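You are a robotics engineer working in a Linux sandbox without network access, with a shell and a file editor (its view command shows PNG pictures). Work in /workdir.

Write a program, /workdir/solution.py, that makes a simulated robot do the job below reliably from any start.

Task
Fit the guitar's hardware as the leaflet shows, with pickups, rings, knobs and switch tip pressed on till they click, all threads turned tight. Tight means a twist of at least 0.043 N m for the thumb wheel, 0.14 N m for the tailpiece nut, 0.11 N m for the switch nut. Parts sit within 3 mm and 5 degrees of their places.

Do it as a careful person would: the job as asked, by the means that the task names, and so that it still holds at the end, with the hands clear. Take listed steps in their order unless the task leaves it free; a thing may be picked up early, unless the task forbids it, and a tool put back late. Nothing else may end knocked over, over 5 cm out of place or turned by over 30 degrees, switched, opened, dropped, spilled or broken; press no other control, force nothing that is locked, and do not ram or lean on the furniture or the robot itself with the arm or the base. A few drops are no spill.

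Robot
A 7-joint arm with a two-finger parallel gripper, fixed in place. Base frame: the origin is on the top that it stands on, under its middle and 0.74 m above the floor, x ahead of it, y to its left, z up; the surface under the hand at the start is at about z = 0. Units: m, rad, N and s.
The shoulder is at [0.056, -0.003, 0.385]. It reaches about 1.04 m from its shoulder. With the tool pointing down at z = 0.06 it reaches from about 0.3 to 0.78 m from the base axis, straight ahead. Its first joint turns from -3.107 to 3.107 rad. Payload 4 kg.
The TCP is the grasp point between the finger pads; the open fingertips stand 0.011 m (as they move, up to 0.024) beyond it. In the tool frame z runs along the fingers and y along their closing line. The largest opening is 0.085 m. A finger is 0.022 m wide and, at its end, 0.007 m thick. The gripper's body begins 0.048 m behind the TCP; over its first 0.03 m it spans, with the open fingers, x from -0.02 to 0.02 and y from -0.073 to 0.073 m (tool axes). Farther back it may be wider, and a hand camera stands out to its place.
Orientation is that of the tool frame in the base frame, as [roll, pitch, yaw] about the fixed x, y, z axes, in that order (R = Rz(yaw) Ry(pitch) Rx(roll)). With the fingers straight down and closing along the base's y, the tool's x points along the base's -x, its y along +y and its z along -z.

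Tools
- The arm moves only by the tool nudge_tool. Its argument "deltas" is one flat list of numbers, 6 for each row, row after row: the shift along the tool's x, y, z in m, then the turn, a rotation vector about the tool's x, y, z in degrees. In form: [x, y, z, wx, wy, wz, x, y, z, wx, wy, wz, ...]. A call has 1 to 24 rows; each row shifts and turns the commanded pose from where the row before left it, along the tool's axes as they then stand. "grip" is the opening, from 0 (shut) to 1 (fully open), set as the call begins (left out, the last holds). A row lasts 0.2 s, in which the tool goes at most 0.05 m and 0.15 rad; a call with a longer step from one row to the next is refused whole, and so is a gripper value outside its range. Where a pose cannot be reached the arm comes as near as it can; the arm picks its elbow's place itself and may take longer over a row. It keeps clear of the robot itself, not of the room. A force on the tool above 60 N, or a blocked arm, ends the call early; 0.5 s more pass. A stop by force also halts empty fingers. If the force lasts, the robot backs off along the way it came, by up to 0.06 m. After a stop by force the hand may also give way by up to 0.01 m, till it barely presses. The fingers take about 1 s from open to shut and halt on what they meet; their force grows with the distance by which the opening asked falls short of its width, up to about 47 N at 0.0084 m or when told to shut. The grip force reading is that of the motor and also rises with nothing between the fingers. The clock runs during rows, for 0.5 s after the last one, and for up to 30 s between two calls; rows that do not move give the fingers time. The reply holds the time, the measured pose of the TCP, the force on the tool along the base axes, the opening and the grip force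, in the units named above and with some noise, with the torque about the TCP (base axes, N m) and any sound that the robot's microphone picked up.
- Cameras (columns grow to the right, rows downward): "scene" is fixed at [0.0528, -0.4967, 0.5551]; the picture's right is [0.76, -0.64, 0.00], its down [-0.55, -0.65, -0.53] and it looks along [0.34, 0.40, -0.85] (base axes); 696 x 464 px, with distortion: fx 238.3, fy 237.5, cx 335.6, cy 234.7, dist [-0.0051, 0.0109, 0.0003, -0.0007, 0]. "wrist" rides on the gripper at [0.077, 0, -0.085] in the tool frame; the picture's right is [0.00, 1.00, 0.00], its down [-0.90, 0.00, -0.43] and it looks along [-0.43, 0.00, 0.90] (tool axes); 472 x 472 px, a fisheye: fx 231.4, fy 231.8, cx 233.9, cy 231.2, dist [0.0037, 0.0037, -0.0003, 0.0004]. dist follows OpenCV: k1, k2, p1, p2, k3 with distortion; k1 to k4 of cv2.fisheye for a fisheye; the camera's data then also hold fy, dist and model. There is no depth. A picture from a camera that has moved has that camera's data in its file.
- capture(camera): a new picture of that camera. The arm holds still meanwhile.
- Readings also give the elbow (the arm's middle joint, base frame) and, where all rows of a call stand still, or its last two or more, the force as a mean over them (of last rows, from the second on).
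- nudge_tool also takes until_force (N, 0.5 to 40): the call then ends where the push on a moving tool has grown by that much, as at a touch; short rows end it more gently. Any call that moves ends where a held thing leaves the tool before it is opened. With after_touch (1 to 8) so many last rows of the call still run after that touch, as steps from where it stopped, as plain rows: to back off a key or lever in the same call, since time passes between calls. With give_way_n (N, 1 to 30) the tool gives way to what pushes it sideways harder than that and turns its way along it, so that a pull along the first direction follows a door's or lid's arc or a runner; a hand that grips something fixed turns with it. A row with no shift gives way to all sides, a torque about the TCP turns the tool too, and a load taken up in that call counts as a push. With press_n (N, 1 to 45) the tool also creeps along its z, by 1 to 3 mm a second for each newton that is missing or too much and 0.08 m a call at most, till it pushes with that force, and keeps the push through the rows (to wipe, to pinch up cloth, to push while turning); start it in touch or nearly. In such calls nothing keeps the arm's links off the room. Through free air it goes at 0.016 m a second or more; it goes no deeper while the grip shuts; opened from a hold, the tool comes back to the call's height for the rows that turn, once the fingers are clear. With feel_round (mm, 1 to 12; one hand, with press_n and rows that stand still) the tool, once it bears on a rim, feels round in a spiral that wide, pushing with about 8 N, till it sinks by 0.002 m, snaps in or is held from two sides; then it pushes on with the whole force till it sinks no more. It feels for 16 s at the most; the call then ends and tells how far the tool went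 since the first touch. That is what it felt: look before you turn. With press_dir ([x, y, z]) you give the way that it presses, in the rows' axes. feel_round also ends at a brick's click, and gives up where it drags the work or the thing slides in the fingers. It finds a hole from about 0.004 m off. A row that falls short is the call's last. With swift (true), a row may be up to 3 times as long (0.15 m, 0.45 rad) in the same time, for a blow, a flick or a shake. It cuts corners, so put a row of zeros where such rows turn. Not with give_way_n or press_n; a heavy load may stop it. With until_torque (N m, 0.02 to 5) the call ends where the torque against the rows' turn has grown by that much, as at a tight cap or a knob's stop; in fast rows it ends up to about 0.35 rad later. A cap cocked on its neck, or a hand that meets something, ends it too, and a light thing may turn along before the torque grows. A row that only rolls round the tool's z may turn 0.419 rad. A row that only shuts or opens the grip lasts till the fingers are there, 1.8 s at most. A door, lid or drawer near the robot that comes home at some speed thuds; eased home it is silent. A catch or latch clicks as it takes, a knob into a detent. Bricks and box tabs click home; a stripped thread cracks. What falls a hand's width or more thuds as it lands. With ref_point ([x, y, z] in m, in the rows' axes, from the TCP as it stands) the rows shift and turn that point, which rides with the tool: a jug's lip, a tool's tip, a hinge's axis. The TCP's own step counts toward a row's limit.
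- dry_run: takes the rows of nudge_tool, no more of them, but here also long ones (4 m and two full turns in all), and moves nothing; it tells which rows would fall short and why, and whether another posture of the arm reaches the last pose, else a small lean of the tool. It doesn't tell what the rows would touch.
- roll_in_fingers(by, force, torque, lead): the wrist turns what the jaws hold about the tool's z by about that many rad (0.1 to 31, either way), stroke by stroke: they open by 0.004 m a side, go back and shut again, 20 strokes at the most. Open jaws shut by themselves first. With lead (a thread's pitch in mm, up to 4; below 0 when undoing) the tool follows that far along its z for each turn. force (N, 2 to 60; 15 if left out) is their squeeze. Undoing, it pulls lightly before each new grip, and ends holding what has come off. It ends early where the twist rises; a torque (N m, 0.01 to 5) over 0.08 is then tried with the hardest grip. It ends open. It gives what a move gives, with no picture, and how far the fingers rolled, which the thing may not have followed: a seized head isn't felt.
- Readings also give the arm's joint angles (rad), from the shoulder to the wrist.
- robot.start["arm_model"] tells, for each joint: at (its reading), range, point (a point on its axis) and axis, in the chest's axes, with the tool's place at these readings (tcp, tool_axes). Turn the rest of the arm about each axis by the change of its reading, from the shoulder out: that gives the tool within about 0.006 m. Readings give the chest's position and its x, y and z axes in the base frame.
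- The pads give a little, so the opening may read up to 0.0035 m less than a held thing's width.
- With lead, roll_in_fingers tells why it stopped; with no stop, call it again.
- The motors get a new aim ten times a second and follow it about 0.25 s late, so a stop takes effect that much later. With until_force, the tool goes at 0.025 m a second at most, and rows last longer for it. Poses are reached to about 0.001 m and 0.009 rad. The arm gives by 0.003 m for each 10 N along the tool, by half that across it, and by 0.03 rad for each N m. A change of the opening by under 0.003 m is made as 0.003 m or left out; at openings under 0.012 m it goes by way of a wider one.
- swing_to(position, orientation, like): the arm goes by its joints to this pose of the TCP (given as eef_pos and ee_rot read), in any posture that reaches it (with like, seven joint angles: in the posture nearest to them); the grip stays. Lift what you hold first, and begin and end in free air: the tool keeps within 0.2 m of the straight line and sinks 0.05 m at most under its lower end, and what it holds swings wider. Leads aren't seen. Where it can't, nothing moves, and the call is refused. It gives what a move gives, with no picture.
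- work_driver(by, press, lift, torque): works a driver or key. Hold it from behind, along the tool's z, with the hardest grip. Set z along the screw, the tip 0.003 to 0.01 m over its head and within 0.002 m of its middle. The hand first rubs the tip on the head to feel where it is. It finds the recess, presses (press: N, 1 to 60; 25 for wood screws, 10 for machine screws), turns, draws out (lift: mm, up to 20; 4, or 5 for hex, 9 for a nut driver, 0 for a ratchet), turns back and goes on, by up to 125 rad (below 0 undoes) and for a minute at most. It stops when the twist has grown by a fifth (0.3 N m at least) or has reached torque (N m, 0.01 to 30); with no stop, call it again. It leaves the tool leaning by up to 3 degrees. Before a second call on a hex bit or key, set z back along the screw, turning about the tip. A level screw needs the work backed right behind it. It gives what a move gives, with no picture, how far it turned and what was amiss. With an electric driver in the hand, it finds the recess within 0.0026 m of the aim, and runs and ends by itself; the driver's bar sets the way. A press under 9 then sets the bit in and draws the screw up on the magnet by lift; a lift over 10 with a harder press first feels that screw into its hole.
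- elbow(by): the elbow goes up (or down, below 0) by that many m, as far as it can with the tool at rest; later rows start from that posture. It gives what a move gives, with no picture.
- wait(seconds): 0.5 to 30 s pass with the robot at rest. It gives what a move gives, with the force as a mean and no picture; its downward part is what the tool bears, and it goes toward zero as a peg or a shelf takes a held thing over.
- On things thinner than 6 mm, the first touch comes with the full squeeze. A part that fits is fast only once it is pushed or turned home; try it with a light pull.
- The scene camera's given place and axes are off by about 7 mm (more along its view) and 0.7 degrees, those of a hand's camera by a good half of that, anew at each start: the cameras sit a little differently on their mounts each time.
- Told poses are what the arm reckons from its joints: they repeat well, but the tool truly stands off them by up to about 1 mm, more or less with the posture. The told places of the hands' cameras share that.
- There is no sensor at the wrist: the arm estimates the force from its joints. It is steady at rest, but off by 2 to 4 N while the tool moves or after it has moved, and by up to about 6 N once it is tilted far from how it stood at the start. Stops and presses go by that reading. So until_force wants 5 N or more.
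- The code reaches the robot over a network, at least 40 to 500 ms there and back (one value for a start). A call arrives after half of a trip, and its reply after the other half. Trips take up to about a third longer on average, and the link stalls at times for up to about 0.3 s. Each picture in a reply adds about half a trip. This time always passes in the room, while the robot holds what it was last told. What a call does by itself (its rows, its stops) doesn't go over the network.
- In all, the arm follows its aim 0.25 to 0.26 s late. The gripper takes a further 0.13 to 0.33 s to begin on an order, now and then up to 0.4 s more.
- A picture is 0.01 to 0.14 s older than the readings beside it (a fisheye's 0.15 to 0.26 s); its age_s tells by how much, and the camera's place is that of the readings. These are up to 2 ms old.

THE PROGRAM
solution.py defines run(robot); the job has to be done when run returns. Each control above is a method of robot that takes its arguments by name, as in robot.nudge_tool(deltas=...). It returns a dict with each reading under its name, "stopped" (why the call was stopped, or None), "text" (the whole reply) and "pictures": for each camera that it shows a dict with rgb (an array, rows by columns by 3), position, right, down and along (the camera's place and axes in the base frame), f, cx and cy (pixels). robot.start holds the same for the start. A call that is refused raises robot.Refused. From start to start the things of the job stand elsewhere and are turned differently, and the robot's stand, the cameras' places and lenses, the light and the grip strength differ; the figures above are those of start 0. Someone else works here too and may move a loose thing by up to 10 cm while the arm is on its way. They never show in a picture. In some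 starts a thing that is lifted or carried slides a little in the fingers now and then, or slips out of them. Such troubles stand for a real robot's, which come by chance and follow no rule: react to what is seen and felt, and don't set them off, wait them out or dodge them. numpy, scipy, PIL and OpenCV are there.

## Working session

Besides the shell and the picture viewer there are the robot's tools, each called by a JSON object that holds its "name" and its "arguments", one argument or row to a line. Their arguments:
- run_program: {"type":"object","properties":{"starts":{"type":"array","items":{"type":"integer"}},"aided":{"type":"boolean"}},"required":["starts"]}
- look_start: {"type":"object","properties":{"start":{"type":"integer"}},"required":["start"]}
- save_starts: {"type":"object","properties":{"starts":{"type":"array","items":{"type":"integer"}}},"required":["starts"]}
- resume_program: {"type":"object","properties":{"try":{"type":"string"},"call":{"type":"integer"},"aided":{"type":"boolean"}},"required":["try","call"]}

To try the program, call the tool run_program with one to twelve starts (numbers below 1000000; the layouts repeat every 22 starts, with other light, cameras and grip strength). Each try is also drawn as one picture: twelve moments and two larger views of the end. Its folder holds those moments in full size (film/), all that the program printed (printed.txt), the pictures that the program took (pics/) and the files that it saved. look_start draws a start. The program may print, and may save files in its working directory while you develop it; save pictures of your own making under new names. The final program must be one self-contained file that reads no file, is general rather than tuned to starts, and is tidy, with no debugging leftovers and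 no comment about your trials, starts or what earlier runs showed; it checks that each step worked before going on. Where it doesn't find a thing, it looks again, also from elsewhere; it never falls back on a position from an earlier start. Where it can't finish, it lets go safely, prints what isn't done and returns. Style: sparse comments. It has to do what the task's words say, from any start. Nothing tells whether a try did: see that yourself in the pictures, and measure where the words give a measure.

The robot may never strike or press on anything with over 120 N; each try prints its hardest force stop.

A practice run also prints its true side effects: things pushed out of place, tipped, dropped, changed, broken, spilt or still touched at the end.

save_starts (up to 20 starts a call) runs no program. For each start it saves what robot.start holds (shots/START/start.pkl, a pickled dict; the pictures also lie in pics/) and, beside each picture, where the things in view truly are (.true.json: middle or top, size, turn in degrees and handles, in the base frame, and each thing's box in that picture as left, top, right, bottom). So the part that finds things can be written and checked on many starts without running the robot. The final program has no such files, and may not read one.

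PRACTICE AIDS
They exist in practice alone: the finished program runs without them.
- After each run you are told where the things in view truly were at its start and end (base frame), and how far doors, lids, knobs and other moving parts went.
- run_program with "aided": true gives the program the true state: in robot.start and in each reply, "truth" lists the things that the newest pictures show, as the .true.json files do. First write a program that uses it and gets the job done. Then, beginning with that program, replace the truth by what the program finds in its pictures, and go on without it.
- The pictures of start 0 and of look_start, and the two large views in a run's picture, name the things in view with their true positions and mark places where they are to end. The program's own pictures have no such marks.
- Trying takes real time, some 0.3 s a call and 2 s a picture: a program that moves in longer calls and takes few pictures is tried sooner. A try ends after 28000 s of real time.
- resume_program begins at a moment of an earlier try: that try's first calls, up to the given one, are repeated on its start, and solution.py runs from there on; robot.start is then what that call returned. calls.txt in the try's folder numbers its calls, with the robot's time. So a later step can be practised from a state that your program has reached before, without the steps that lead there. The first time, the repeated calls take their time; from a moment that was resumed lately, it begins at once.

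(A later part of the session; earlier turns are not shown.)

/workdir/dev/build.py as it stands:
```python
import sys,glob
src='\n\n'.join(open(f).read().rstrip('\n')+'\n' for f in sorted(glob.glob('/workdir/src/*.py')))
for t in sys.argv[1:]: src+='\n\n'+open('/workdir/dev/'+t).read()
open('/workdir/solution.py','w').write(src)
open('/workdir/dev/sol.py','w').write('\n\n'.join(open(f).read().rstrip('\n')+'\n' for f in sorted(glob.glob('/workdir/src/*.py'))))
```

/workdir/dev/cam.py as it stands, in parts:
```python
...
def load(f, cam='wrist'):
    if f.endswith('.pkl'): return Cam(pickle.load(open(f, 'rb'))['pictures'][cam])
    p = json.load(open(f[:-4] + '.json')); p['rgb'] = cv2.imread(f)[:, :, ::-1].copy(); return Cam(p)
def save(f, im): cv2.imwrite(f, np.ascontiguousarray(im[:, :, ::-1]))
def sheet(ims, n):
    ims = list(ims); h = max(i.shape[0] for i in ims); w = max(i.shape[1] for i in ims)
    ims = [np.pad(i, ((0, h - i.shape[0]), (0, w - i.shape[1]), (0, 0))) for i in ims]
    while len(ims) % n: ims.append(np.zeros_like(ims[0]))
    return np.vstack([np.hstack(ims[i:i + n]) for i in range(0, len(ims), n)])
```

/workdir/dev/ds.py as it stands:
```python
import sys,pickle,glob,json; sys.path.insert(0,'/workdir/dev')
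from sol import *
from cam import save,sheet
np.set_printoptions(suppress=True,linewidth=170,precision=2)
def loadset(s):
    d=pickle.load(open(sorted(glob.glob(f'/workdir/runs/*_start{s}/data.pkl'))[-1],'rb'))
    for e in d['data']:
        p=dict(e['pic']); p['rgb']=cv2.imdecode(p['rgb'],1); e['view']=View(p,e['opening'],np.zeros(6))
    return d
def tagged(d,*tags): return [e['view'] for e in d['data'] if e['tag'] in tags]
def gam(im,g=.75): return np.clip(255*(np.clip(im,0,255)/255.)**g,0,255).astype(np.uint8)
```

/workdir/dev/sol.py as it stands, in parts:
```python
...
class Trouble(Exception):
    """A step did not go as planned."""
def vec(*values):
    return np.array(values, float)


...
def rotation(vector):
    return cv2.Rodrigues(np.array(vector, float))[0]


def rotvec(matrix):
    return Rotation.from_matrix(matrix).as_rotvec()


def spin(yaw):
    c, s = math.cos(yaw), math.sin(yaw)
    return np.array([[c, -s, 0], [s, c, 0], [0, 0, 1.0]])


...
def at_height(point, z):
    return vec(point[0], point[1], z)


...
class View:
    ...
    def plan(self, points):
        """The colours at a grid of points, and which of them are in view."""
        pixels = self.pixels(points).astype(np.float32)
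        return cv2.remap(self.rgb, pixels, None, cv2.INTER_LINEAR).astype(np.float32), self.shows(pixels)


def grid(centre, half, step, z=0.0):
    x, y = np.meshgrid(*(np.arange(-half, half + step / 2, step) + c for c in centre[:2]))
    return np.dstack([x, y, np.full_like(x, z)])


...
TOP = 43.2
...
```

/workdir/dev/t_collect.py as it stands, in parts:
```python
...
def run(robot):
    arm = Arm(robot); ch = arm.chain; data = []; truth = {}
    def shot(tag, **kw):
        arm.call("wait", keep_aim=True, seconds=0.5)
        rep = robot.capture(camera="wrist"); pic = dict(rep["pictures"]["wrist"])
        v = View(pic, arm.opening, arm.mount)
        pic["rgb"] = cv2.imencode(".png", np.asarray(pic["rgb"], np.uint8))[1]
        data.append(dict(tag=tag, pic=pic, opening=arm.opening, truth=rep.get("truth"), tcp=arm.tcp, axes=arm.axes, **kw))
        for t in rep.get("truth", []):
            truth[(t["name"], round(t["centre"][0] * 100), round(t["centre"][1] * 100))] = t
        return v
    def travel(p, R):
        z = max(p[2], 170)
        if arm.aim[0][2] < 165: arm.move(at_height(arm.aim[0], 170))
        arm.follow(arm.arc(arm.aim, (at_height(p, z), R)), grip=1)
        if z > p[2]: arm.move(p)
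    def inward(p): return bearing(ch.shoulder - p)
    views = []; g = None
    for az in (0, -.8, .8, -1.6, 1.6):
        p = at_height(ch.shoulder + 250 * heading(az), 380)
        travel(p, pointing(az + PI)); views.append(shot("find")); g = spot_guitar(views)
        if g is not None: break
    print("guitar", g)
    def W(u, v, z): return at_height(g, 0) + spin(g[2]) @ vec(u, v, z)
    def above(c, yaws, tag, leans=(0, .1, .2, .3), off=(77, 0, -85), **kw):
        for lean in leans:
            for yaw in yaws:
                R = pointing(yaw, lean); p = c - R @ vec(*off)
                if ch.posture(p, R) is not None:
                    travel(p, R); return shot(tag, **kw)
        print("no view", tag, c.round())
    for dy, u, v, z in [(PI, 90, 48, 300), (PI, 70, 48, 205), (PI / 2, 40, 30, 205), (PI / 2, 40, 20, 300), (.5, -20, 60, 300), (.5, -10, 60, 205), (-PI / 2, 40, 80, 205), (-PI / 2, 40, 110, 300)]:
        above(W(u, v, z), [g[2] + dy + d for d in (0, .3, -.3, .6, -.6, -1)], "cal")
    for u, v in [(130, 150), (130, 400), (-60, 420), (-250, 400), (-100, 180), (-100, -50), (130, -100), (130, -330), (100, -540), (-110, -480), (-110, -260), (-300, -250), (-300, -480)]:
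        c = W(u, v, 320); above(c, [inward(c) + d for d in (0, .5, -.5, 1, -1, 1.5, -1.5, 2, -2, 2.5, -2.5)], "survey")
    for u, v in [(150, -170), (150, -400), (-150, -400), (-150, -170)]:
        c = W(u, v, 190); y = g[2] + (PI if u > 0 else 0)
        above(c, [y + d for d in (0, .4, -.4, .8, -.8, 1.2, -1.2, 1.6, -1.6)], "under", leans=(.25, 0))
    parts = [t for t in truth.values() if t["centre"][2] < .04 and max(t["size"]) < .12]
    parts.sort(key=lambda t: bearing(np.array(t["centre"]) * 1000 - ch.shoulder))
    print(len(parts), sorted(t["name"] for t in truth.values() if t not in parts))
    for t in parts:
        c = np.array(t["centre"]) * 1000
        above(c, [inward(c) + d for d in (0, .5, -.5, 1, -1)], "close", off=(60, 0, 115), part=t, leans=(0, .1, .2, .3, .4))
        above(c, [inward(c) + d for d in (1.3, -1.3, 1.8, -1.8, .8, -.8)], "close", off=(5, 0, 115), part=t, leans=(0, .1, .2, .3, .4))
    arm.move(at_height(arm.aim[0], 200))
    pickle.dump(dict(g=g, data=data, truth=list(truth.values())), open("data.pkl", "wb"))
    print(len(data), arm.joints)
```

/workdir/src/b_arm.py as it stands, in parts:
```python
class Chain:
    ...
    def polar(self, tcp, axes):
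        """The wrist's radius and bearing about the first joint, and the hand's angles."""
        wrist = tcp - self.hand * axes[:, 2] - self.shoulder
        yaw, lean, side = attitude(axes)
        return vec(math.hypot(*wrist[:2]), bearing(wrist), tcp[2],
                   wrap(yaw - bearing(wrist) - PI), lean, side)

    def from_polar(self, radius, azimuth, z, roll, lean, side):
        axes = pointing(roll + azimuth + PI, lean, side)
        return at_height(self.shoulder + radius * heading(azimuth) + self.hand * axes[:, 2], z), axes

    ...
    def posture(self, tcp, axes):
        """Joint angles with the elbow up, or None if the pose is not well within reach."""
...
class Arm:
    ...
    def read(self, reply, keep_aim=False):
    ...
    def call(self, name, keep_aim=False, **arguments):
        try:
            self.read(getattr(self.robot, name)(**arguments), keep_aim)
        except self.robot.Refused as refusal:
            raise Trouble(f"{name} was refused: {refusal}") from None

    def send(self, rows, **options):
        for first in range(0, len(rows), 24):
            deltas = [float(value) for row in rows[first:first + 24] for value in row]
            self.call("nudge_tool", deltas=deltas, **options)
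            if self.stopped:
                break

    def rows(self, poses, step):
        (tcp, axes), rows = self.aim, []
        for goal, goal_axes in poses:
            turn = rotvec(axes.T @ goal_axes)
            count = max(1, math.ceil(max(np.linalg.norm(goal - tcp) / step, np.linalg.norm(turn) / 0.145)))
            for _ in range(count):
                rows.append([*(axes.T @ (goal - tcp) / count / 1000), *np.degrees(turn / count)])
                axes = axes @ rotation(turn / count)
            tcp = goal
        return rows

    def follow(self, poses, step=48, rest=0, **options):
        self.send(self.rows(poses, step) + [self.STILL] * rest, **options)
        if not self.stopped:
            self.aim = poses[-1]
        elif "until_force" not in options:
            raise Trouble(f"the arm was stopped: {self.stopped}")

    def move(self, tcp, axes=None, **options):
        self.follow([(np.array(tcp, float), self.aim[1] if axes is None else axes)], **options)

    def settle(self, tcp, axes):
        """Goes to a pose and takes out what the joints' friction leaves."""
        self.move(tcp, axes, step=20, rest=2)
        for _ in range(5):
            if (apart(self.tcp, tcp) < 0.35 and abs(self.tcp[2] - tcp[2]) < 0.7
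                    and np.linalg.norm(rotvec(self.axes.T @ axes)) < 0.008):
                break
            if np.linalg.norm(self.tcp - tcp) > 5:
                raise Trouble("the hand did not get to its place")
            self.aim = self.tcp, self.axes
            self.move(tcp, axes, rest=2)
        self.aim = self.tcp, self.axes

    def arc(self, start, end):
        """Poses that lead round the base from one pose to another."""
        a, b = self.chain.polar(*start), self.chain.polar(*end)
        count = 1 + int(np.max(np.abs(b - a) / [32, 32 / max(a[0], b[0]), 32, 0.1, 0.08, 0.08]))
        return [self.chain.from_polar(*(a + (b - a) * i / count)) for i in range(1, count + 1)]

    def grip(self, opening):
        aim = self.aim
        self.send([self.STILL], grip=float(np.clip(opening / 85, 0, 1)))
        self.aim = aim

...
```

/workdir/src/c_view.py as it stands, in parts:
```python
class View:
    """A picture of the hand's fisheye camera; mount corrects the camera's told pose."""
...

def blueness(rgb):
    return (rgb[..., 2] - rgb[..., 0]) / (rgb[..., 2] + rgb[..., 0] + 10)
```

View /workdir/tmp/a.png

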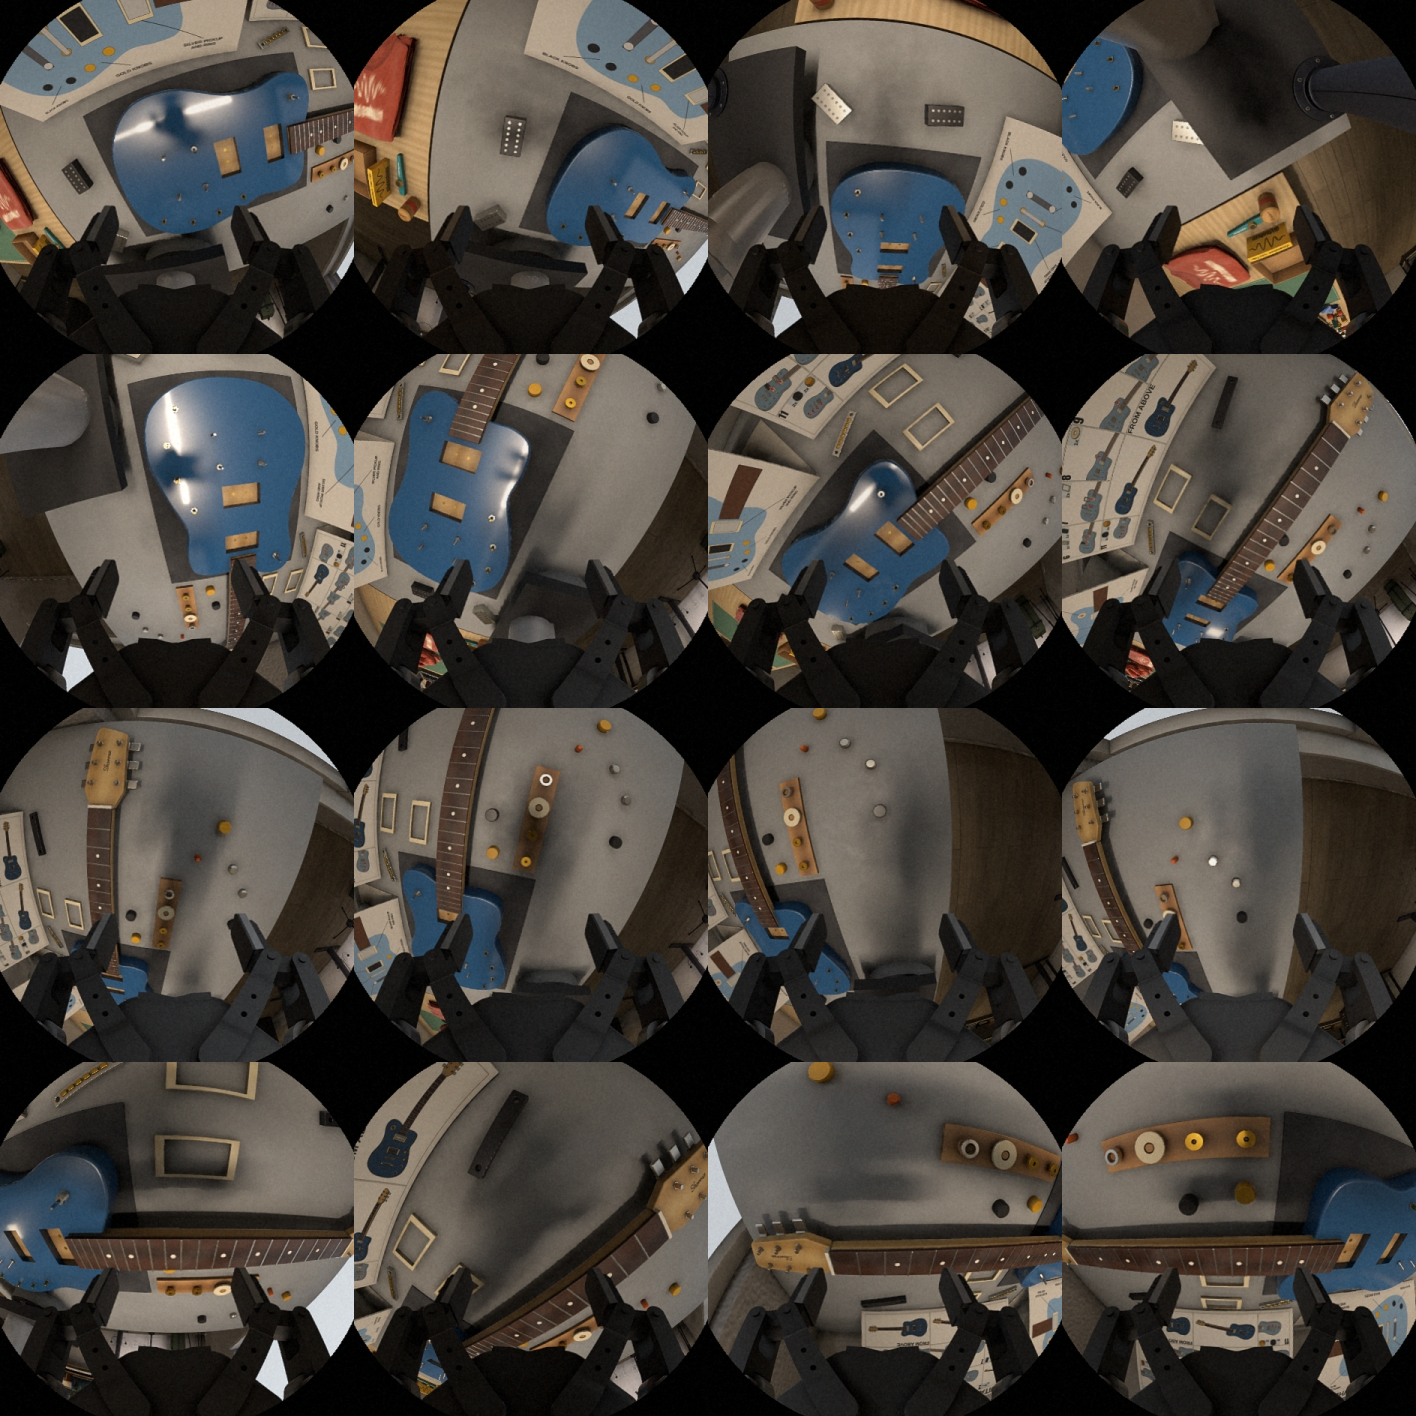

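```bash
cd /workdir; python - <<'E'
s=open('dev/t_collect.py').read()
s=s.replace('''parts = [t for t in truth.values() if t["centre"][2] < .04 and max(t["size"]) < .12]''','''parts = [t for t in truth.values() if t["name"] in ("guitar bridge", "guitar tailpiece", "switch plate", "guitar pickup", "pickup ring", "thumb wheel", "tailpiece nut", "volume knob", "tone knob", "switch nut", "switch tip")]''')
s=s.replace("leans=(0, .1, .2, .3, .4))","leans=(0, .1, -.1, .2, -.2, .3, -.3, .4, -.4))")
s=s.replace('''        if z > p[2]: arm.move(p)''','''        if abs(arm.joints[2]) > .3:
            j = arm.joints[2]; arm.call("elbow", keep_aim=True, by=.2); fixes.append((round(j, 2), round(arm.joints[2], 2)))
        if z > p[2]: arm.move(p)''').replace("data = [];","data = []; fixes = [];")
s=s.replace("print(len(data), arm.joints)","print(len(data), fixes[:6], len(fixes))").replace('''print(len(parts), sorted(t["name"] for t in truth.values() if t not in parts))''','print(len(parts))')
s=s.replace("""                if ch.posture(p, R) is not None:
""","""                if ch.posture(p, R) is not None and max((spin(-g[2]) @ (q - at_height(g, 0)))[0] - q[2] * .6 for q in (p + R @ vec(100, 0, -65), p + R @ vec(0, 75, -50), p + R @ vec(0, -75, -50), p + R @ vec(0, 0, 20))) < 195:
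""")
open('dev/t_collect.py','w').write(s)
E
python dev/build.py t_collect.py; grep -n "roll\|swing\|grip" runs/008_start8/printed.txt | cut -c1-330 | head -30
```

```text
2:grip t 13.2 p [ 169.  -337.7   41.4] F [0.7, -0.8, 1.7] Tz 0.25 w 0.0184 32.7 ['mean force: [0.84, -0.41, 1.58]']
7:roll t 75.6 p [ -0.2  -2.2 -12. ] F [0.1, -0.7, 1.6] Tz 0.12 w 0.0048 46.1 ['mean force: [0.69, -1.4, 1.77]', 'fingers rolled: 7.33', 'strokes: 3', 'stopped: the grip shut on nothing']
9:roll t 112.6 p [ -0.7  -1.8 -12. ] F [-3.1, 2.3, 1.6] Tz -0.01 w 0.0048 45.4 ['fingers rolled: 0.087', 'strokes: 6', 'stopped: the arm has no room for the strokes']
11:roll t 167.7 p [ -0.9  -1.7 -12.2] F [-1.1, -0.4, 1.4] Tz 0.08 w 0.0048 45.9 ['fingers rolled: 0.052', 'strokes: 6', 'stopped: the arm has no room for the strokes']
13:roll t 170.2 p [ -0.9  -1.7 -12.2] F [-1.5, -0.2, 1.7] Tz 0.07 w 0.0048 45.2 ['fingers rolled: 0.0', 'strokes: 0', 'stopped: the wrist has no room to roll']
16:grip t 182.7 p [267.9 -30.2  80.4] F [0.5, -0.3, 0.9] Tz 0.03 w 0.0108 0.0 ['mean force: [0.5, -0.22, 0.97]']
21:roll t 205.8 p [267.3 -94.5 -54.4] F [-0.4, -0.6, 0.6] Tz 0.06 w 0.0048 46.1 ['fingers rolled: 0.0', 'strokes: 0', 'stopped: the wrist has no room to roll']
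23:roll t 208.3 p [267.3 -94.5 -54.4] F [-0.9, -0.7, 0.6] Tz 0.09 w 0.0048 46.0 ['fingers rolled: 0.0', 'strokes: 0', 'stopped: the wrist has no room to roll']
25:roll t 210.8 p [267.3 -94.5 -54.4] F [-1.3, -0.5, 0.8] Tz 0.09 w 0.0048 45.3 ['fingers rolled: 0.0', 'strokes: 0', 'stopped: the wrist has no room to roll']
27:roll t 213.3 p [267.3 -94.5 -54.4] F [-1.4, -0.5, 0.6] Tz 0.08 w 0.0048 45.9 ['fingers rolled: 0.0', 'strokes: 0', 'stopped: the wrist has no room to roll']
31:grip t 229.7 p [ 506.6 -328.4   36. ] F [1.7, -3.0, 46.0] Tz 0.06 w 0.0084 4.4 ['mean force: [5.81, -1.34, 43.87]', 'stops so far: 2, the hardest at 73 N']
37:grip t 275.6 p [   1.5 -469.9   28.4] F [0.1, 0.3, 1.0] Tz 0.16 w 0.0196 47.8 ['mean force: [0.42, 0.15, 0.79]', 'stops so far: 2, the hardest at 73 N']
42:roll t 333.8 p [ 3.4 -4.1 -4. ] F [-0.1, -0.5, 1.4] Tz -0.06 w 0.02 48.3 ['stops so far: 2, the hardest at 73 N', 'fingers rolled: 4.084', 'strokes: 7', 'stopped: the arm has no room for the strokes']
44:roll t 373.0 p [ 3.4 -4.  -4. ] F [-0.4, 0.1, 0.4] Tz 0.15 w 0.0196 48.0 ['stops so far: 2, the hardest at 73 N', 'fingers rolled: 0.035', 'strokes: 5', 'stopped: the arm has no room for the strokes']
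46:roll t 375.5 p [ 3.4 -4.  -4. ] F [-2.1, -0.3, 0.4] Tz 0.13 w 0.0196 47.7 ['stops so far: 2, the hardest at 73 N', 'fingers rolled: 0.0', 'strokes: 0', 'stopped: the wrist has no room to roll']
48:roll t 378.0 p [ 3.4 -4.  -4. ] F [-3.1, -0.8, 0.5] Tz 0.11 w 0.0196 47.7 ['stops so far: 2, the hardest at 73 N', 'fingers rolled: 0.0', 'strokes: 0', 'stopped: the wrist has no room to roll']
53:grip t 394.3 p [270.4 -31.2  68.3] F [4.6, 15.0, 35.2] Tz 0.36 w 0.0184 38.6 ['mean force: [3.83, 15.27, 28.23]', 'stops so far: 4, the hardest at 73 N']
59:roll t 422.9 p [ -8.    0.3 -80.6] F [0.4, -0.1, 1.9] Tz 0.2 w 0.0 35.5 ['mean force: [0.43, -0.06, 1.95]', 'stops so far: 5, the hardest at 75 N', 'fingers rolled: 0.0', 'strokes: 0', 'stopped: the jaws are shut, and hold nothing']
61:roll t 426.7 p [ -8.    0.3 -80.6] F [0.5, -0.2, 2.1] Tz 0.19 w 0.0 35.7 ['mean force: [0.44, -0.07, 1.94]', 'stops so far: 5, the hardest at 75 N', 'fingers rolled: 0.0', 'strokes: 0', 'stopped: the jaws are shut, and hold nothing']
63:roll t 430.4 p [ -8.    0.3 -80.6] F [0.3, -0.2, 2.1] Tz 0.2 w 0.0 35.9 ['mean force: [0.43, -0.07, 1.93]', 'stops so far: 5, the hardest at 75 N', 'fingers rolled: 0.0', 'strokes: 0', 'stopped: the jaws are shut, and hold nothing']
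65:roll t 434.1 p [ -8.    0.3 -80.6] F [0.4, -0.2, 1.9] Tz 0.2 w 0.0 35.6 ['mean force: [0.39, -0.07, 1.94]', 'stops so far: 5, the hardest at 75 N', 'fingers rolled: 0.0', 'strokes: 0', 'stopped: the jaws are shut, and hold nothing']
```

{"name": "run_program", "arguments": {
  "starts": [20,8,2,3],
  "aided": true
}}

```text
start 20: the program crashed; ended at 201 s after 129 calls; force stops 1, the hardest at 79 N; side effects: wj guitar plan is still touched; picture: runs/015_start20/film.png
truly, at the start (base frame, m): guitar bridge middle [0.63, 0.061, 0.006], turned 61.0 degrees; guitar tailpiece middle [0.715, -0.021, 0.006], turned 49.0 degrees; switch plate middle [0.497, -0.26, 0.018], turned 135.0 degrees; guitar pickup middle [0.05, 0.258, 0.013], turned 86.0 degrees; pickup ring middle [0.617, -0.047, 0.004], turned 43.0 degrees; guitar pickup middle [0.185, 0.334, 0.013], turned 49.0 degrees; pickup ring middle [0.741, -0.159, 0.004], turned 51.0 degrees; thumb wheel middle [0.439, -0.196, 0.015], turned -42.0 degrees; tailpiece nut middle [0.523, -0.474, 0.007], turned 163.0 degrees; thumb wheel middle [0.462, -0.224, 0.019], turned -45.0 degrees; tailpiece nut middle [0.42, -0.318, 0.007], turned -102.0 degrees; volume knob middle [0.472, -0.143, 0.008], turned -45.0 degrees; volume knob middle [0.328, -0.355, 0.008], turned 15.0 degrees; tone knob middle [0.608, -0.155, 0.008], turned -50.0 degrees; tone knob middle [0.858, -0.146, 0.008], turned 48.0 degrees; switch nut middle [0.532, -0.294, 0.02], turned -48.0 degrees
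truly, at the end (base frame, m): guitar bridge middle [0.63, 0.061, 0.006], turned 61.0 degrees; guitar tailpiece middle [0.715, -0.021, 0.006], turned 49.0 degrees; switch plate middle [0.497, -0.26, 0.018], turned 135.0 degrees; pickup ring middle [0.617, -0.047, 0.004], turned 43.0 degrees; guitar pickup middle [0.185, 0.334, 0.013], turned 49.0 degrees; pickup ring middle [0.741, -0.159, 0.004], turned 51.0 degrees; thumb wheel middle [0.439, -0.196, 0.015], turned -42.0 degrees; tailpiece nut middle [0.523, -0.474, 0.007], turned 163.0 degrees; thumb wheel middle [0.462, -0.224, 0.019], turned -45.0 degrees; tailpiece nut middle [0.42, -0.318, 0.007], turned -102.0 degrees; volume knob middle [0.472, -0.143, 0.008], turned -45.0 degrees; volume knob middle [0.328, -0.355, 0.008], turned 15.0 degrees; tone knob middle [0.858, -0.146, 0.008], turned 48.0 degrees; switch nut middle [0.532, -0.294, 0.02], turned -48.0 degrees; switch tip middle [0.65, -0.347, 0.01], turned -20.0 degrees; guitar plan middle [0.505, 0.448, 0.145], turned -45.0 degrees
guitar [415.          25.           0.78539816]
no view survey [ 868. -286.  320.]
17
Traceback (most recent call last):
  File "solution.py", line 346, in run
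    above(c, [inward(c) + d for d in (1.3, -1.3, 1.8, -1.8, .8, -.8)], "close", off=(5, 0, 115), part=t, leans=(0, .1, -.1, .2, -.2, .3, -.3, .4, -.4))
    ~~~~~^^^^^^^^^^^^^^^^^^^^^^^^^^^^^^^^^^^^^^^^^^^^^^^^^^^^^^^^^^^^^^^^^^^^^^^^^^^^^^^^^^^^^^^^^^^^^^^^^^^^^^^^^^^^^^^^^^^^^^^^^^^^^^^^^^^^^^^^^^^^^^
  File "solution.py", line 331, in above
    travel(p, R); return shot(tag, **kw)
    ~~~~~~^^^^^^
  File "solution.py", line 317, in travel
    if z > p[2]: arm.move(p)
                 ~~~~~~~~^^^
  File "solution.py", line 180, in move
    self.follow([(np.array(tcp, float), self.aim[1] if axes is None else axes)], **options)
    ~~~~~~~~~~~^^^^^^^^^^^^^^^^^^^^^^^^^^^^^^^^^^^^^^^^^^^^^^^^^^^^^^^^^^^^^^^^^^^^^^^^^^^^
  File "solution.py", line 177, in follow
    raise Trouble(f"the arm was stopped: {self.stopped}")
<run_path>.Trouble: the arm was stopped: stopped in row 1: the force on the tool passed its limit at 79 N (the readings are from after the stop); the commanded pose is now the measured one

start 8: the program crashed; ended at 37 s after 20 calls; force stops 0; side effects: none; picture: runs/015_start8/film.png
truly, at the start (base frame, m): guitar bridge middle [0.468, -0.38, 0.006], turned 1.0 degrees; guitar tailpiece middle [0.509, -0.322, 0.006], turned 175.0 degrees; switch plate middle [0.168, -0.435, 0.018], turned 90.0 degrees; guitar pickup middle [0.178, 0.333, 0.013], turned 27.0 degrees; pickup ring middle [0.403, -0.37, 0.004], turned -2.0 degrees; guitar pickup middle [0.363, 0.309, 0.013], turned 11.0 degrees; pickup ring middle [-0.001, -0.525, 0.004], turned -81.0 degrees; thumb wheel middle [0.168, -0.335, 0.019], turned -90.0 degrees; tailpiece nut middle [0.095, -0.448, 0.007], turned -25.0 degrees; thumb wheel middle [0.181, -0.37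, 0.011], turned -90.0 degrees; tailpiece nut middle [0.002, -0.467, 0.007], turned -25.0 degrees; volume knob middle [0.233, -0.335, 0.008], turned -90.0 degrees; volume knob middle [0.295, -0.453, 0.008], turned -77.0 degrees; tone knob middle [0.226, -0.427, 0.008], turned -92.0 degrees; tone knob middle [0.298, -0.565, 0.008], turned -84.0 degrees; switch nut middle [0.168, -0.485, 0.02], turned -90.0 degrees
truly, at the end (base frame, m): guitar bridge middle [0.468, -0.38, 0.006], turned 1.0 degrees; guitar tailpiece middle [0.509, -0.322, 0.006], turned 175.0 degrees; switch plate middle [0.168, -0.435, 0.018], turned 90.0 degrees; guitar pickup middle [0.178, 0.333, 0.013], turned 27.0 degrees; pickup ring middle [0.403, -0.37, 0.004], turned -2.0 degrees; guitar pickup middle [0.363, 0.309, 0.013], turned 11.0 degrees; pickup ring middle [-0.001, -0.525, 0.004], turned -81.0 degrees; thumb wheel middle [0.168, -0.335, 0.019], turned -90.0 degrees; tailpiece nut middle [0.095, -0.448, 0.007], turned -25.0 degrees; thumb wheel middle [0.181, -0.37, 0.011], turned -90.0 degrees; tailpiece nut middle [0.002, -0.467, 0.007], turned -25.0 degrees; volume knob middle [0.233, -0.335, 0.008], turned -90.0 degrees; tone knob middle [0.226, -0.427, 0.008], turned -92.0 degrees; switch nut middle [0.168, -0.485, 0.02], turned -90.0 degrees; switch tip middle [0.493, -0.459, 0.006], turned -125.0 degrees; shaker middle [0.113, 0.44, 0.031], turned -90.0 degrees
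guitar None
Traceback (most recent call last):
  File "solution.py", line 334, in run
    above(W(u, v, z), [g[2] + dy + d for d in (0, .3, -.3, .6, -.6, -1)], "cal")
          ~^^^^^^^^^
  File "solution.py", line 325, in W
    def W(u, v, z): return at_height(g, 0) + spin(g[2]) @ vec(u, v, z)
                           ~~~~~~~~~^^^^^^
  File "solution.py", line 49, in at_height
    return vec(point[0], point[1], z)
               ~~~~~^^^
TypeError: 'NoneType' object is not subscriptable

start 2: the program ran to its end; ended at 358 s after 279 calls; force stops 0; side effects: none; picture: runs/015_start2/film.png
truly, at the start (base frame, m): guitar bridge middle [0.496, -0.175, 0.006], turned -21.0 degrees; guitar tailpiece middle [0.488, -0.431, 0.006], turned 172.0 degrees; switch plate middle [0.168, -0.335, 0.018], turned 90.0 degrees; guitar pickup middle [0.075, 0.407, 0.013], turned -34.0 degrees; pickup ring middle [0.403, -0.27, 0.004], turned -2.0 degrees; guitar pickup middle [0.458, 0.356, 0.013], turned -156.0 degrees; pickup ring middle [0.318, -0.29, 0.004], turned 9.0 degrees; thumb wheel middle [0.168, -0.235, 0.019], turned -90.0 degrees; tailpiece nut middle [0.047, -0.465, 0.007], turned 57.0 degrees; thumb wheel middle [0.157, -0.27, 0.011], turned -84.0 degrees; tailpiece nut middle [-0.043, -0.418, 0.007], turned -20.0 degrees; volume knob middle [0.233, -0.235, 0.008], turned -90.0 degrees; volume knob middle [0.245, -0.333, 0.008], turned -123.0 degrees; tone knob middle [0.016, -0.291, 0.008], turned -21.0 degrees; tone knob middle [0.253, -0.398, 0.008], turned -84.0 degrees; switch nut middle [0.168, -0.385, 0.02], turned -90.0 degrees
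truly, at the end (base frame, m): guitar bridge middle [0.496, -0.175, 0.006], turned -21.0 degrees; guitar tailpiece middle [0.488, -0.431, 0.006], turned 172.0 degrees; switch plate middle [0.168, -0.335, 0.018], turned 90.0 degrees; guitar pickup middle [0.075, 0.407, 0.013], turned -34.0 degrees; pickup ring middle [0.403, -0.27, 0.004], turned -2.0 degrees; guitar pickup middle [0.458, 0.356, 0.013], turned -156.0 degrees; pickup ring middle [0.318, -0.29, 0.004], turned 9.0 degrees; thumb wheel middle [0.168, -0.235, 0.019], turned -90.0 degrees; tailpiece nut middle [0.047, -0.465, 0.007], turned 57.0 degrees; thumb wheel middle [0.157, -0.27, 0.011], turned -84.0 degrees; tailpiece nut middle [-0.043, -0.418, 0.007], turned -20.0 degrees; volume knob middle [0.233, -0.235, 0.008], turned -90.0 degrees; volume knob middle [0.245, -0.333, 0.008], turned -123.0 degrees; tone knob middle [0.016, -0.291, 0.008], turned -21.0 degrees; tone knob middle [0.253, -0.398, 0.008], turned -84.0 degrees; switch nut middle [0.168, -0.385, 0.02], turned -90.0 degrees
guitar [305. -85.   0.]
16
59 [(np.float64(-0.5), np.float64(-0.5)), (np.float64(-0.41), np.float64(-0.41)), (np.float64(-0.31), np.float64(-0.31)), (np.float64(0.49), np.float64(0.49)), (np.float64(0.38), np.float64(0.37)), (np.float64(-0.83), np.float64(-0.36))] 20

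start 3: the program ran to its end; ended at 519 s after 303 calls; force stops 0; side effects: none; picture: runs/015_start3/film.png
truly, at the start (base frame, m): guitar bridge middle [0.492, -0.248, 0.006], turned -19.0 degrees; guitar tailpiece middle [0.496, -0.455, 0.006], turned 158.0 degrees; switch plate middle [0.168, -0.335, 0.018], turned 90.0 degrees; guitar pickup middle [0.041, 0.271, 0.013], turned -76.0 degrees; pickup ring middle [0.403, -0.27, 0.004], turned -2.0 degrees; guitar pickup middle [0.24, 0.359, 0.013], turned 57.0 degrees; pickup ring middle [0.32, -0.397, 0.004], turned -20.0 degrees; thumb wheel middle [0.172, -0.246, 0.016], turned -84.0 degrees; tailpiece nut middle [0.052, -0.398, 0.007], turned -161.0 degrees; thumb wheel middle [0.168, -0.285, 0.019], turned -90.0 degrees; tailpiece nut middle [0.088, -0.281, 0.007], turned 94.0 degrees; volume knob middle [0.023, -0.486, 0.008], turned 149.0 degrees; volume knob middle [0.231, -0.229, 0.008], turned -105.0 degrees; tone knob middle [0.512, -0.34, 0.008], turned -81.0 degrees; tone knob middle [0.162, -0.429, 0.008], turned -63.0 degrees; switch nut middle [0.168, -0.385, 0.02], turned -90.0 degrees
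truly, at the end (base frame, m): guitar bridge middle [0.492, -0.248, 0.006], turned -19.0 degrees; guitar tailpiece middle [0.496, -0.455, 0.006], turned 158.0 degrees; switch plate middle [0.168, -0.335, 0.018], turned 90.0 degrees; guitar pickup middle [0.041, 0.271, 0.013], turned -76.0 degrees; pickup ring middle [0.403, -0.27, 0.004], turned -2.0 degrees; guitar pickup middle [0.24, 0.359, 0.013], turned 57.0 degrees; pickup ring middle [0.32, -0.397, 0.004], turned -20.0 degrees; tailpiece nut middle [0.052, -0.398, 0.007], turned -161.0 degrees; thumb wheel middle [0.168, -0.285, 0.019], turned -90.0 degrees; tailpiece nut middle [0.088, -0.281, 0.007], turned 94.0 degrees; volume knob middle [0.023, -0.486, 0.008], turned 149.0 degrees; volume knob middle [0.231, -0.229, 0.008], turned -105.0 degrees; tone knob middle [0.512, -0.34, 0.008], turned -81.0 degrees; tone knob middle [0.162, -0.429, 0.008], turned -63.0 degrees; switch nut middle [0.168, -0.385, 0.02], turned -90.0 degrees; shaker middle [0.113, 0.54, 0.031], turned -90.0 degrees
guitar [295. -80.   0.]
17
64 [(np.float64(0.64), np.float64(0.63)), (np.float64(0.5), np.float64(0.5)), (np.float64(-1.02), np.float64(-0.65)), (np.float64(0.61), np.float64(0.49)), (np.float64(0.55), np.float64(0.55)), (np.float64(0.83), np.float64(0.6))] 21
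```

```bash
cd /workdir; tail -32 runs/015_start20/calls.txt | cut -c1-260; python - <<'E'
import json,glob
for f in sorted(glob.glob('runs/015_start20/pics/*wrist.json'))[-9:]:
    print(f,json.load(open(f))['position'])
E
```

```text
98 150.7 s capture
99 152.0 s nudge_tool
100 157.6 s nudge_tool
101 158.6 s nudge_tool
102 159.9 s elbow
103 161.1 s nudge_tool
104 162.3 s wait
105 162.6 s capture
106 163.8 s nudge_tool
107 166.7 s nudge_tool
108 167.7 s nudge_tool
109 169.0 s wait
110 169.2 s capture
111 170.4 s nudge_tool
112 175.3 s nudge_tool
113 176.3 s nudge_tool
114 177.6 s wait
115 177.9 s capture
116 179.0 s nudge_tool
117 183.3 s nudge_tool
118 184.8 s elbow
119 185.8 s nudge_tool
120 187.2 s wait
121 187.4 s capture
122 188.6 s nudge_tool
123 192.3 s nudge_tool
124 193.3 s nudge_tool
125 194.6 s wait
126 194.8 s capture
127 195.9 s nudge_tool
128 199.5 s nudge_tool
129 200.7 s nudge_tool
runs/015_start20/pics/105_wrist.json [0.3555, 0.2731, 0.3207]
runs/015_start20/pics/108_wrist.json [0.5029, 0.4496, 0.3199]
runs/015_start20/pics/114_wrist.json [-0.0419, 0.4975, 0.1896]
runs/015_start20/pics/120_wrist.json [0.1049, 0.6747, 0.1894]
runs/015_start20/pics/128_wrist.json [0.3354, 0.4839, 0.19]
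runs/015_start20/pics/134_wrist.json [0.1888, 0.3071, 0.1903]
runs/015_start20/pics/140_wrist.json [0.365, 0.2319, 0.2086]
runs/015_start20/pics/147_wrist.json [0.3192, 0.2843, 0.2085]
runs/015_start20/pics/152_wrist.json [0.4625, 0.4377, 0.2074]
```

```bash
cd /workdir; cat > /tmp/v.py <<'E'
import sys; sys.path.insert(0,'/workdir/dev')
from ds import *
ims=[cv2.imread(f)[:,:,::-1] for f in sorted(glob.glob('/workdir/runs/015_start8/pics/*wrist.png'))]
save('/workdir/tmp/a.png',sheet(ims[:3],3))
E
python /tmp/v.py
```

```text
(no output)
```

View /workdir/tmp/a.png

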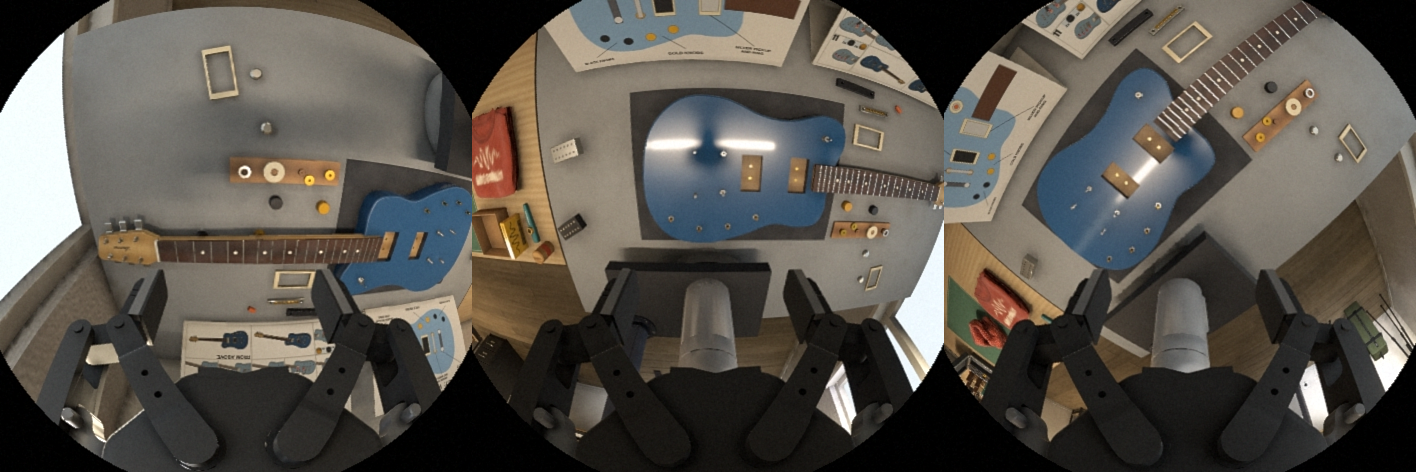

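```bash
cd /workdir
python - <<'E'
s=open('src/b_arm.py').read()
a=s.index('    def send(self'); b=s.index('    def move(self')
s=s[:a]+'''    def send(self, rows, **options):
        self.call("nudge_tool", deltas=[float(value) for row in rows for value in row], **options)

    def is_at(self, tcp, axes, reach=4.0, turn=0.04):
        return np.linalg.norm(self.tcp - tcp) < reach and np.linalg.norm(rotvec(self.axes.T @ axes)) < turn

    def rows(self, goal, goal_axes, step):
        (tcp, axes), rows = self.aim, []
        turn = rotvec(axes.T @ goal_axes)
        count = math.ceil(max(1, np.linalg.norm(goal - tcp) / step, np.linalg.norm(turn) / 0.145))
        for _ in range(min(count, 22)):
            rows.append([*(axes.T @ (goal - self.aim[0]) / count / 1000), *np.degrees(turn / count)])
            tcp, axes = tcp + (goal - self.aim[0]) / count, axes @ rotation(turn / count)
        return rows, (tcp, axes), count <= 22

    def move(self, tcp, axes=None, step=45, rest=0, slack=4.0, **options):
        """A straight move. Returns False if it ended at a touch that was asked for."""
        axes, last = self.aim[1] if axes is None else axes, False
        while not last:
            rows, end, last = self.rows(tcp, axes, step)
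            self.send(rows + [self.STILL] * rest, **options)
            if self.stopped and "until_force" in options:
                return False
            if self.stopped or not self.is_at(*end, slack, slack / 100):
                raise Trouble(f"the hand fell short ({self.stopped})")
            self.aim = end
        return True

    def swing(self, tcp, axes, joints):
        orientation = Rotation.from_matrix(axes).as_euler("xyz")
        self.call("swing_to", position=(tcp / 1000).tolist(), orientation=orientation.tolist(),
                  like=joints.tolist())
        if self.stopped or not self.is_at(tcp, axes):
            raise Trouble(f"the swing fell short ({self.stopped})")
        self.aim = tcp, axes

'''+s[s.index('    def settle(self'):]
a=s.index('    def arc(self'); b=s.index('    def grip(self')
s=s[:a]+s[b:]
s=s.replace('''            if np.linalg.norm(self.tcp - tcp) > 5:
                raise Trouble("the hand did not get to its place")
''','')
open('src/b_arm.py','w').write(s)
s=open('src/c_view.py').read()
s=s.replace('''def blueness(rgb):
    return (rgb[..., 2] - rgb[..., 0]) / (rgb[..., 2] + rgb[..., 0] + 10)''','''def blueness(rgb):
    return (rgb[..., 2] - rgb[..., 0]) / (rgb[..., 2] + rgb[..., 0] + 10)''')
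open('src/c_view.py','w').write(s)
s=open('dev/t_collect.py').read()
a=s.index('    def travel('); b=s.index('    def inward')
s=s[:a]+'''    def travel(p, R):
        z = max(p[2], 170); top = at_height(p, z)
        if ch.posture(top, R) is None: top = p
        if arm.aim[0][2] < 165 and ch.posture(at_height(arm.aim[0], 170), arm.aim[1]) is not None: arm.move(at_height(arm.aim[0], 170))
        q = ch.posture(top, R)
        try: arm.swing(top, R, q)
        except Trouble as e:
            fixes.append(str(e)[:150])
            a, b = ch.polar(*arm.aim), ch.polar(top, R)
            for t in (.33, .66, 1):
                pose = ch.from_polar(*(a + (b - a) * t)); arm.swing(*pose, ch.posture(*pose))
        if np.abs(arm.joints - q).max() > .1: fixes.append((arm.joints - q).round(2).tolist())
        if top[2] > p[2]: arm.move(p)
'''+s[b:]
s=s.replace('''    arm.move(at_height(arm.aim[0], 200))
''','').replace("fixes[:6]","fixes[:3]")
open('dev/t_collect.py','w').write(s)
E
cat > /tmp/v.py <<'E'
import sys; sys.path.insert(0,'/workdir/dev')
from ds import *
for s in list(range(24))+[44,45]:
    d=pickle.load(open(f'/workdir/shots/{s}/start.pkl','rb')); v=View(d['pictures']['wrist'],85,np.zeros(6))
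    r=v.rgb[30:240,60:410].reshape(-1,3).astype(np.float32); r=r[(r.min(1)>15)&(r.max(1)<230)]; b=blueness(r)
    h=np.histogram(b,np.arange(-.3,.8,.02))[0]; 
    m=(np.abs(b-(-.29+.02*np.argmax(h[:24])))<.03)
    print(s,np.median(r[m],0),round(float(np.median(b[m])),2),np.percentile(b[b>.2],[10,50,90]) if (b>.2).sum()>300 else '')
E
python dev/build.py t_collect.py; python /tmp/v.py
```

```text
0 [114. 115. 116.] 0.01 [0.29 0.41 0.45]
1 [124. 118. 116.] -0.03 [0.22 0.29 0.36]
2 [122. 117. 112.] -0.05 [0.24 0.34 0.39]
3 [123. 118. 106.] -0.07 [0.22 0.29 0.33]
4 [97. 96. 92.] -0.03 [0.24 0.32 0.37]
5 [136. 125. 112.] -0.09 [0.21 0.24 0.31]
6 [152. 148. 139.] -0.04 [0.22 0.31 0.36]
7 [114. 112. 111.] -0.02 [0.29 0.38 0.42]
8 [116. 114. 107.] -0.04 [0.26 0.33 0.41]
9 [101.  99.  94.] -0.03 [0.23 0.32 0.37]
10 [113. 113. 109.] -0.01 [0.22 0.29 0.39]
11 [97. 95. 90.] -0.03 [0.22 0.28 0.36]
12 [115. 110. 100.] -0.06 [0.24 0.31 0.36]
13 [134. 124. 115.] -0.07 [0.24 0.34 0.38]
14 [94. 96. 96.] 0.01 [0.26 0.4  0.45]
15 [122. 125. 120.] -0.01 [0.25 0.4  0.45]
16 [112. 111. 105.] -0.03 [0.27 0.36 0.41]
17 [99. 98. 94.] -0.02 
18 [126. 121. 114.] -0.05 [0.21 0.27 0.34]
19 [132. 136. 134.] 0.01 
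20 [145. 132. 118.] -0.1 [0.23 0.31 0.36]
21 [119. 113. 103.] -0.06 [0.23 0.31 0.35]
22 [148. 143. 129.] -0.07 [0.21 0.26 0.33]
23 [112. 116. 122.] 0.04 [0.23 0.35 0.45]
44 [100.  99.  94.] -0.03 [0.27 0.36 0.4 ]
45 [99. 94. 87.] -0.06 [0.23 0.31 0.35]
```

```bash
cd /workdir; cat > /tmp/v.py <<'E'
import sys; sys.path.insert(0,'/workdir/dev')
from ds import *
vs=[]
for f in sorted(glob.glob('/workdir/runs/015_start8/pics/*wrist.png')):
    p=json.load(open(f[:-4]+'.json')); p['rgb']=cv2.imread(f)[:,:,::-1].copy(); vs.append(View(p,85,np.zeros(6)))
ims=[]
for v in vs[1:4]:
    rgb,sh=v.plan(grid((250,0),600,3,TOP)); b=blueness(rgb); ims.append(np.dstack([np.clip(b*500+50,0,255)*sh]*2+[255*(b>.13)*sh]).astype(np.uint8))
save('/workdir/tmp/a.png',sheet(ims,3))
E
python /tmp/v.py
```

```text
(no output)
```

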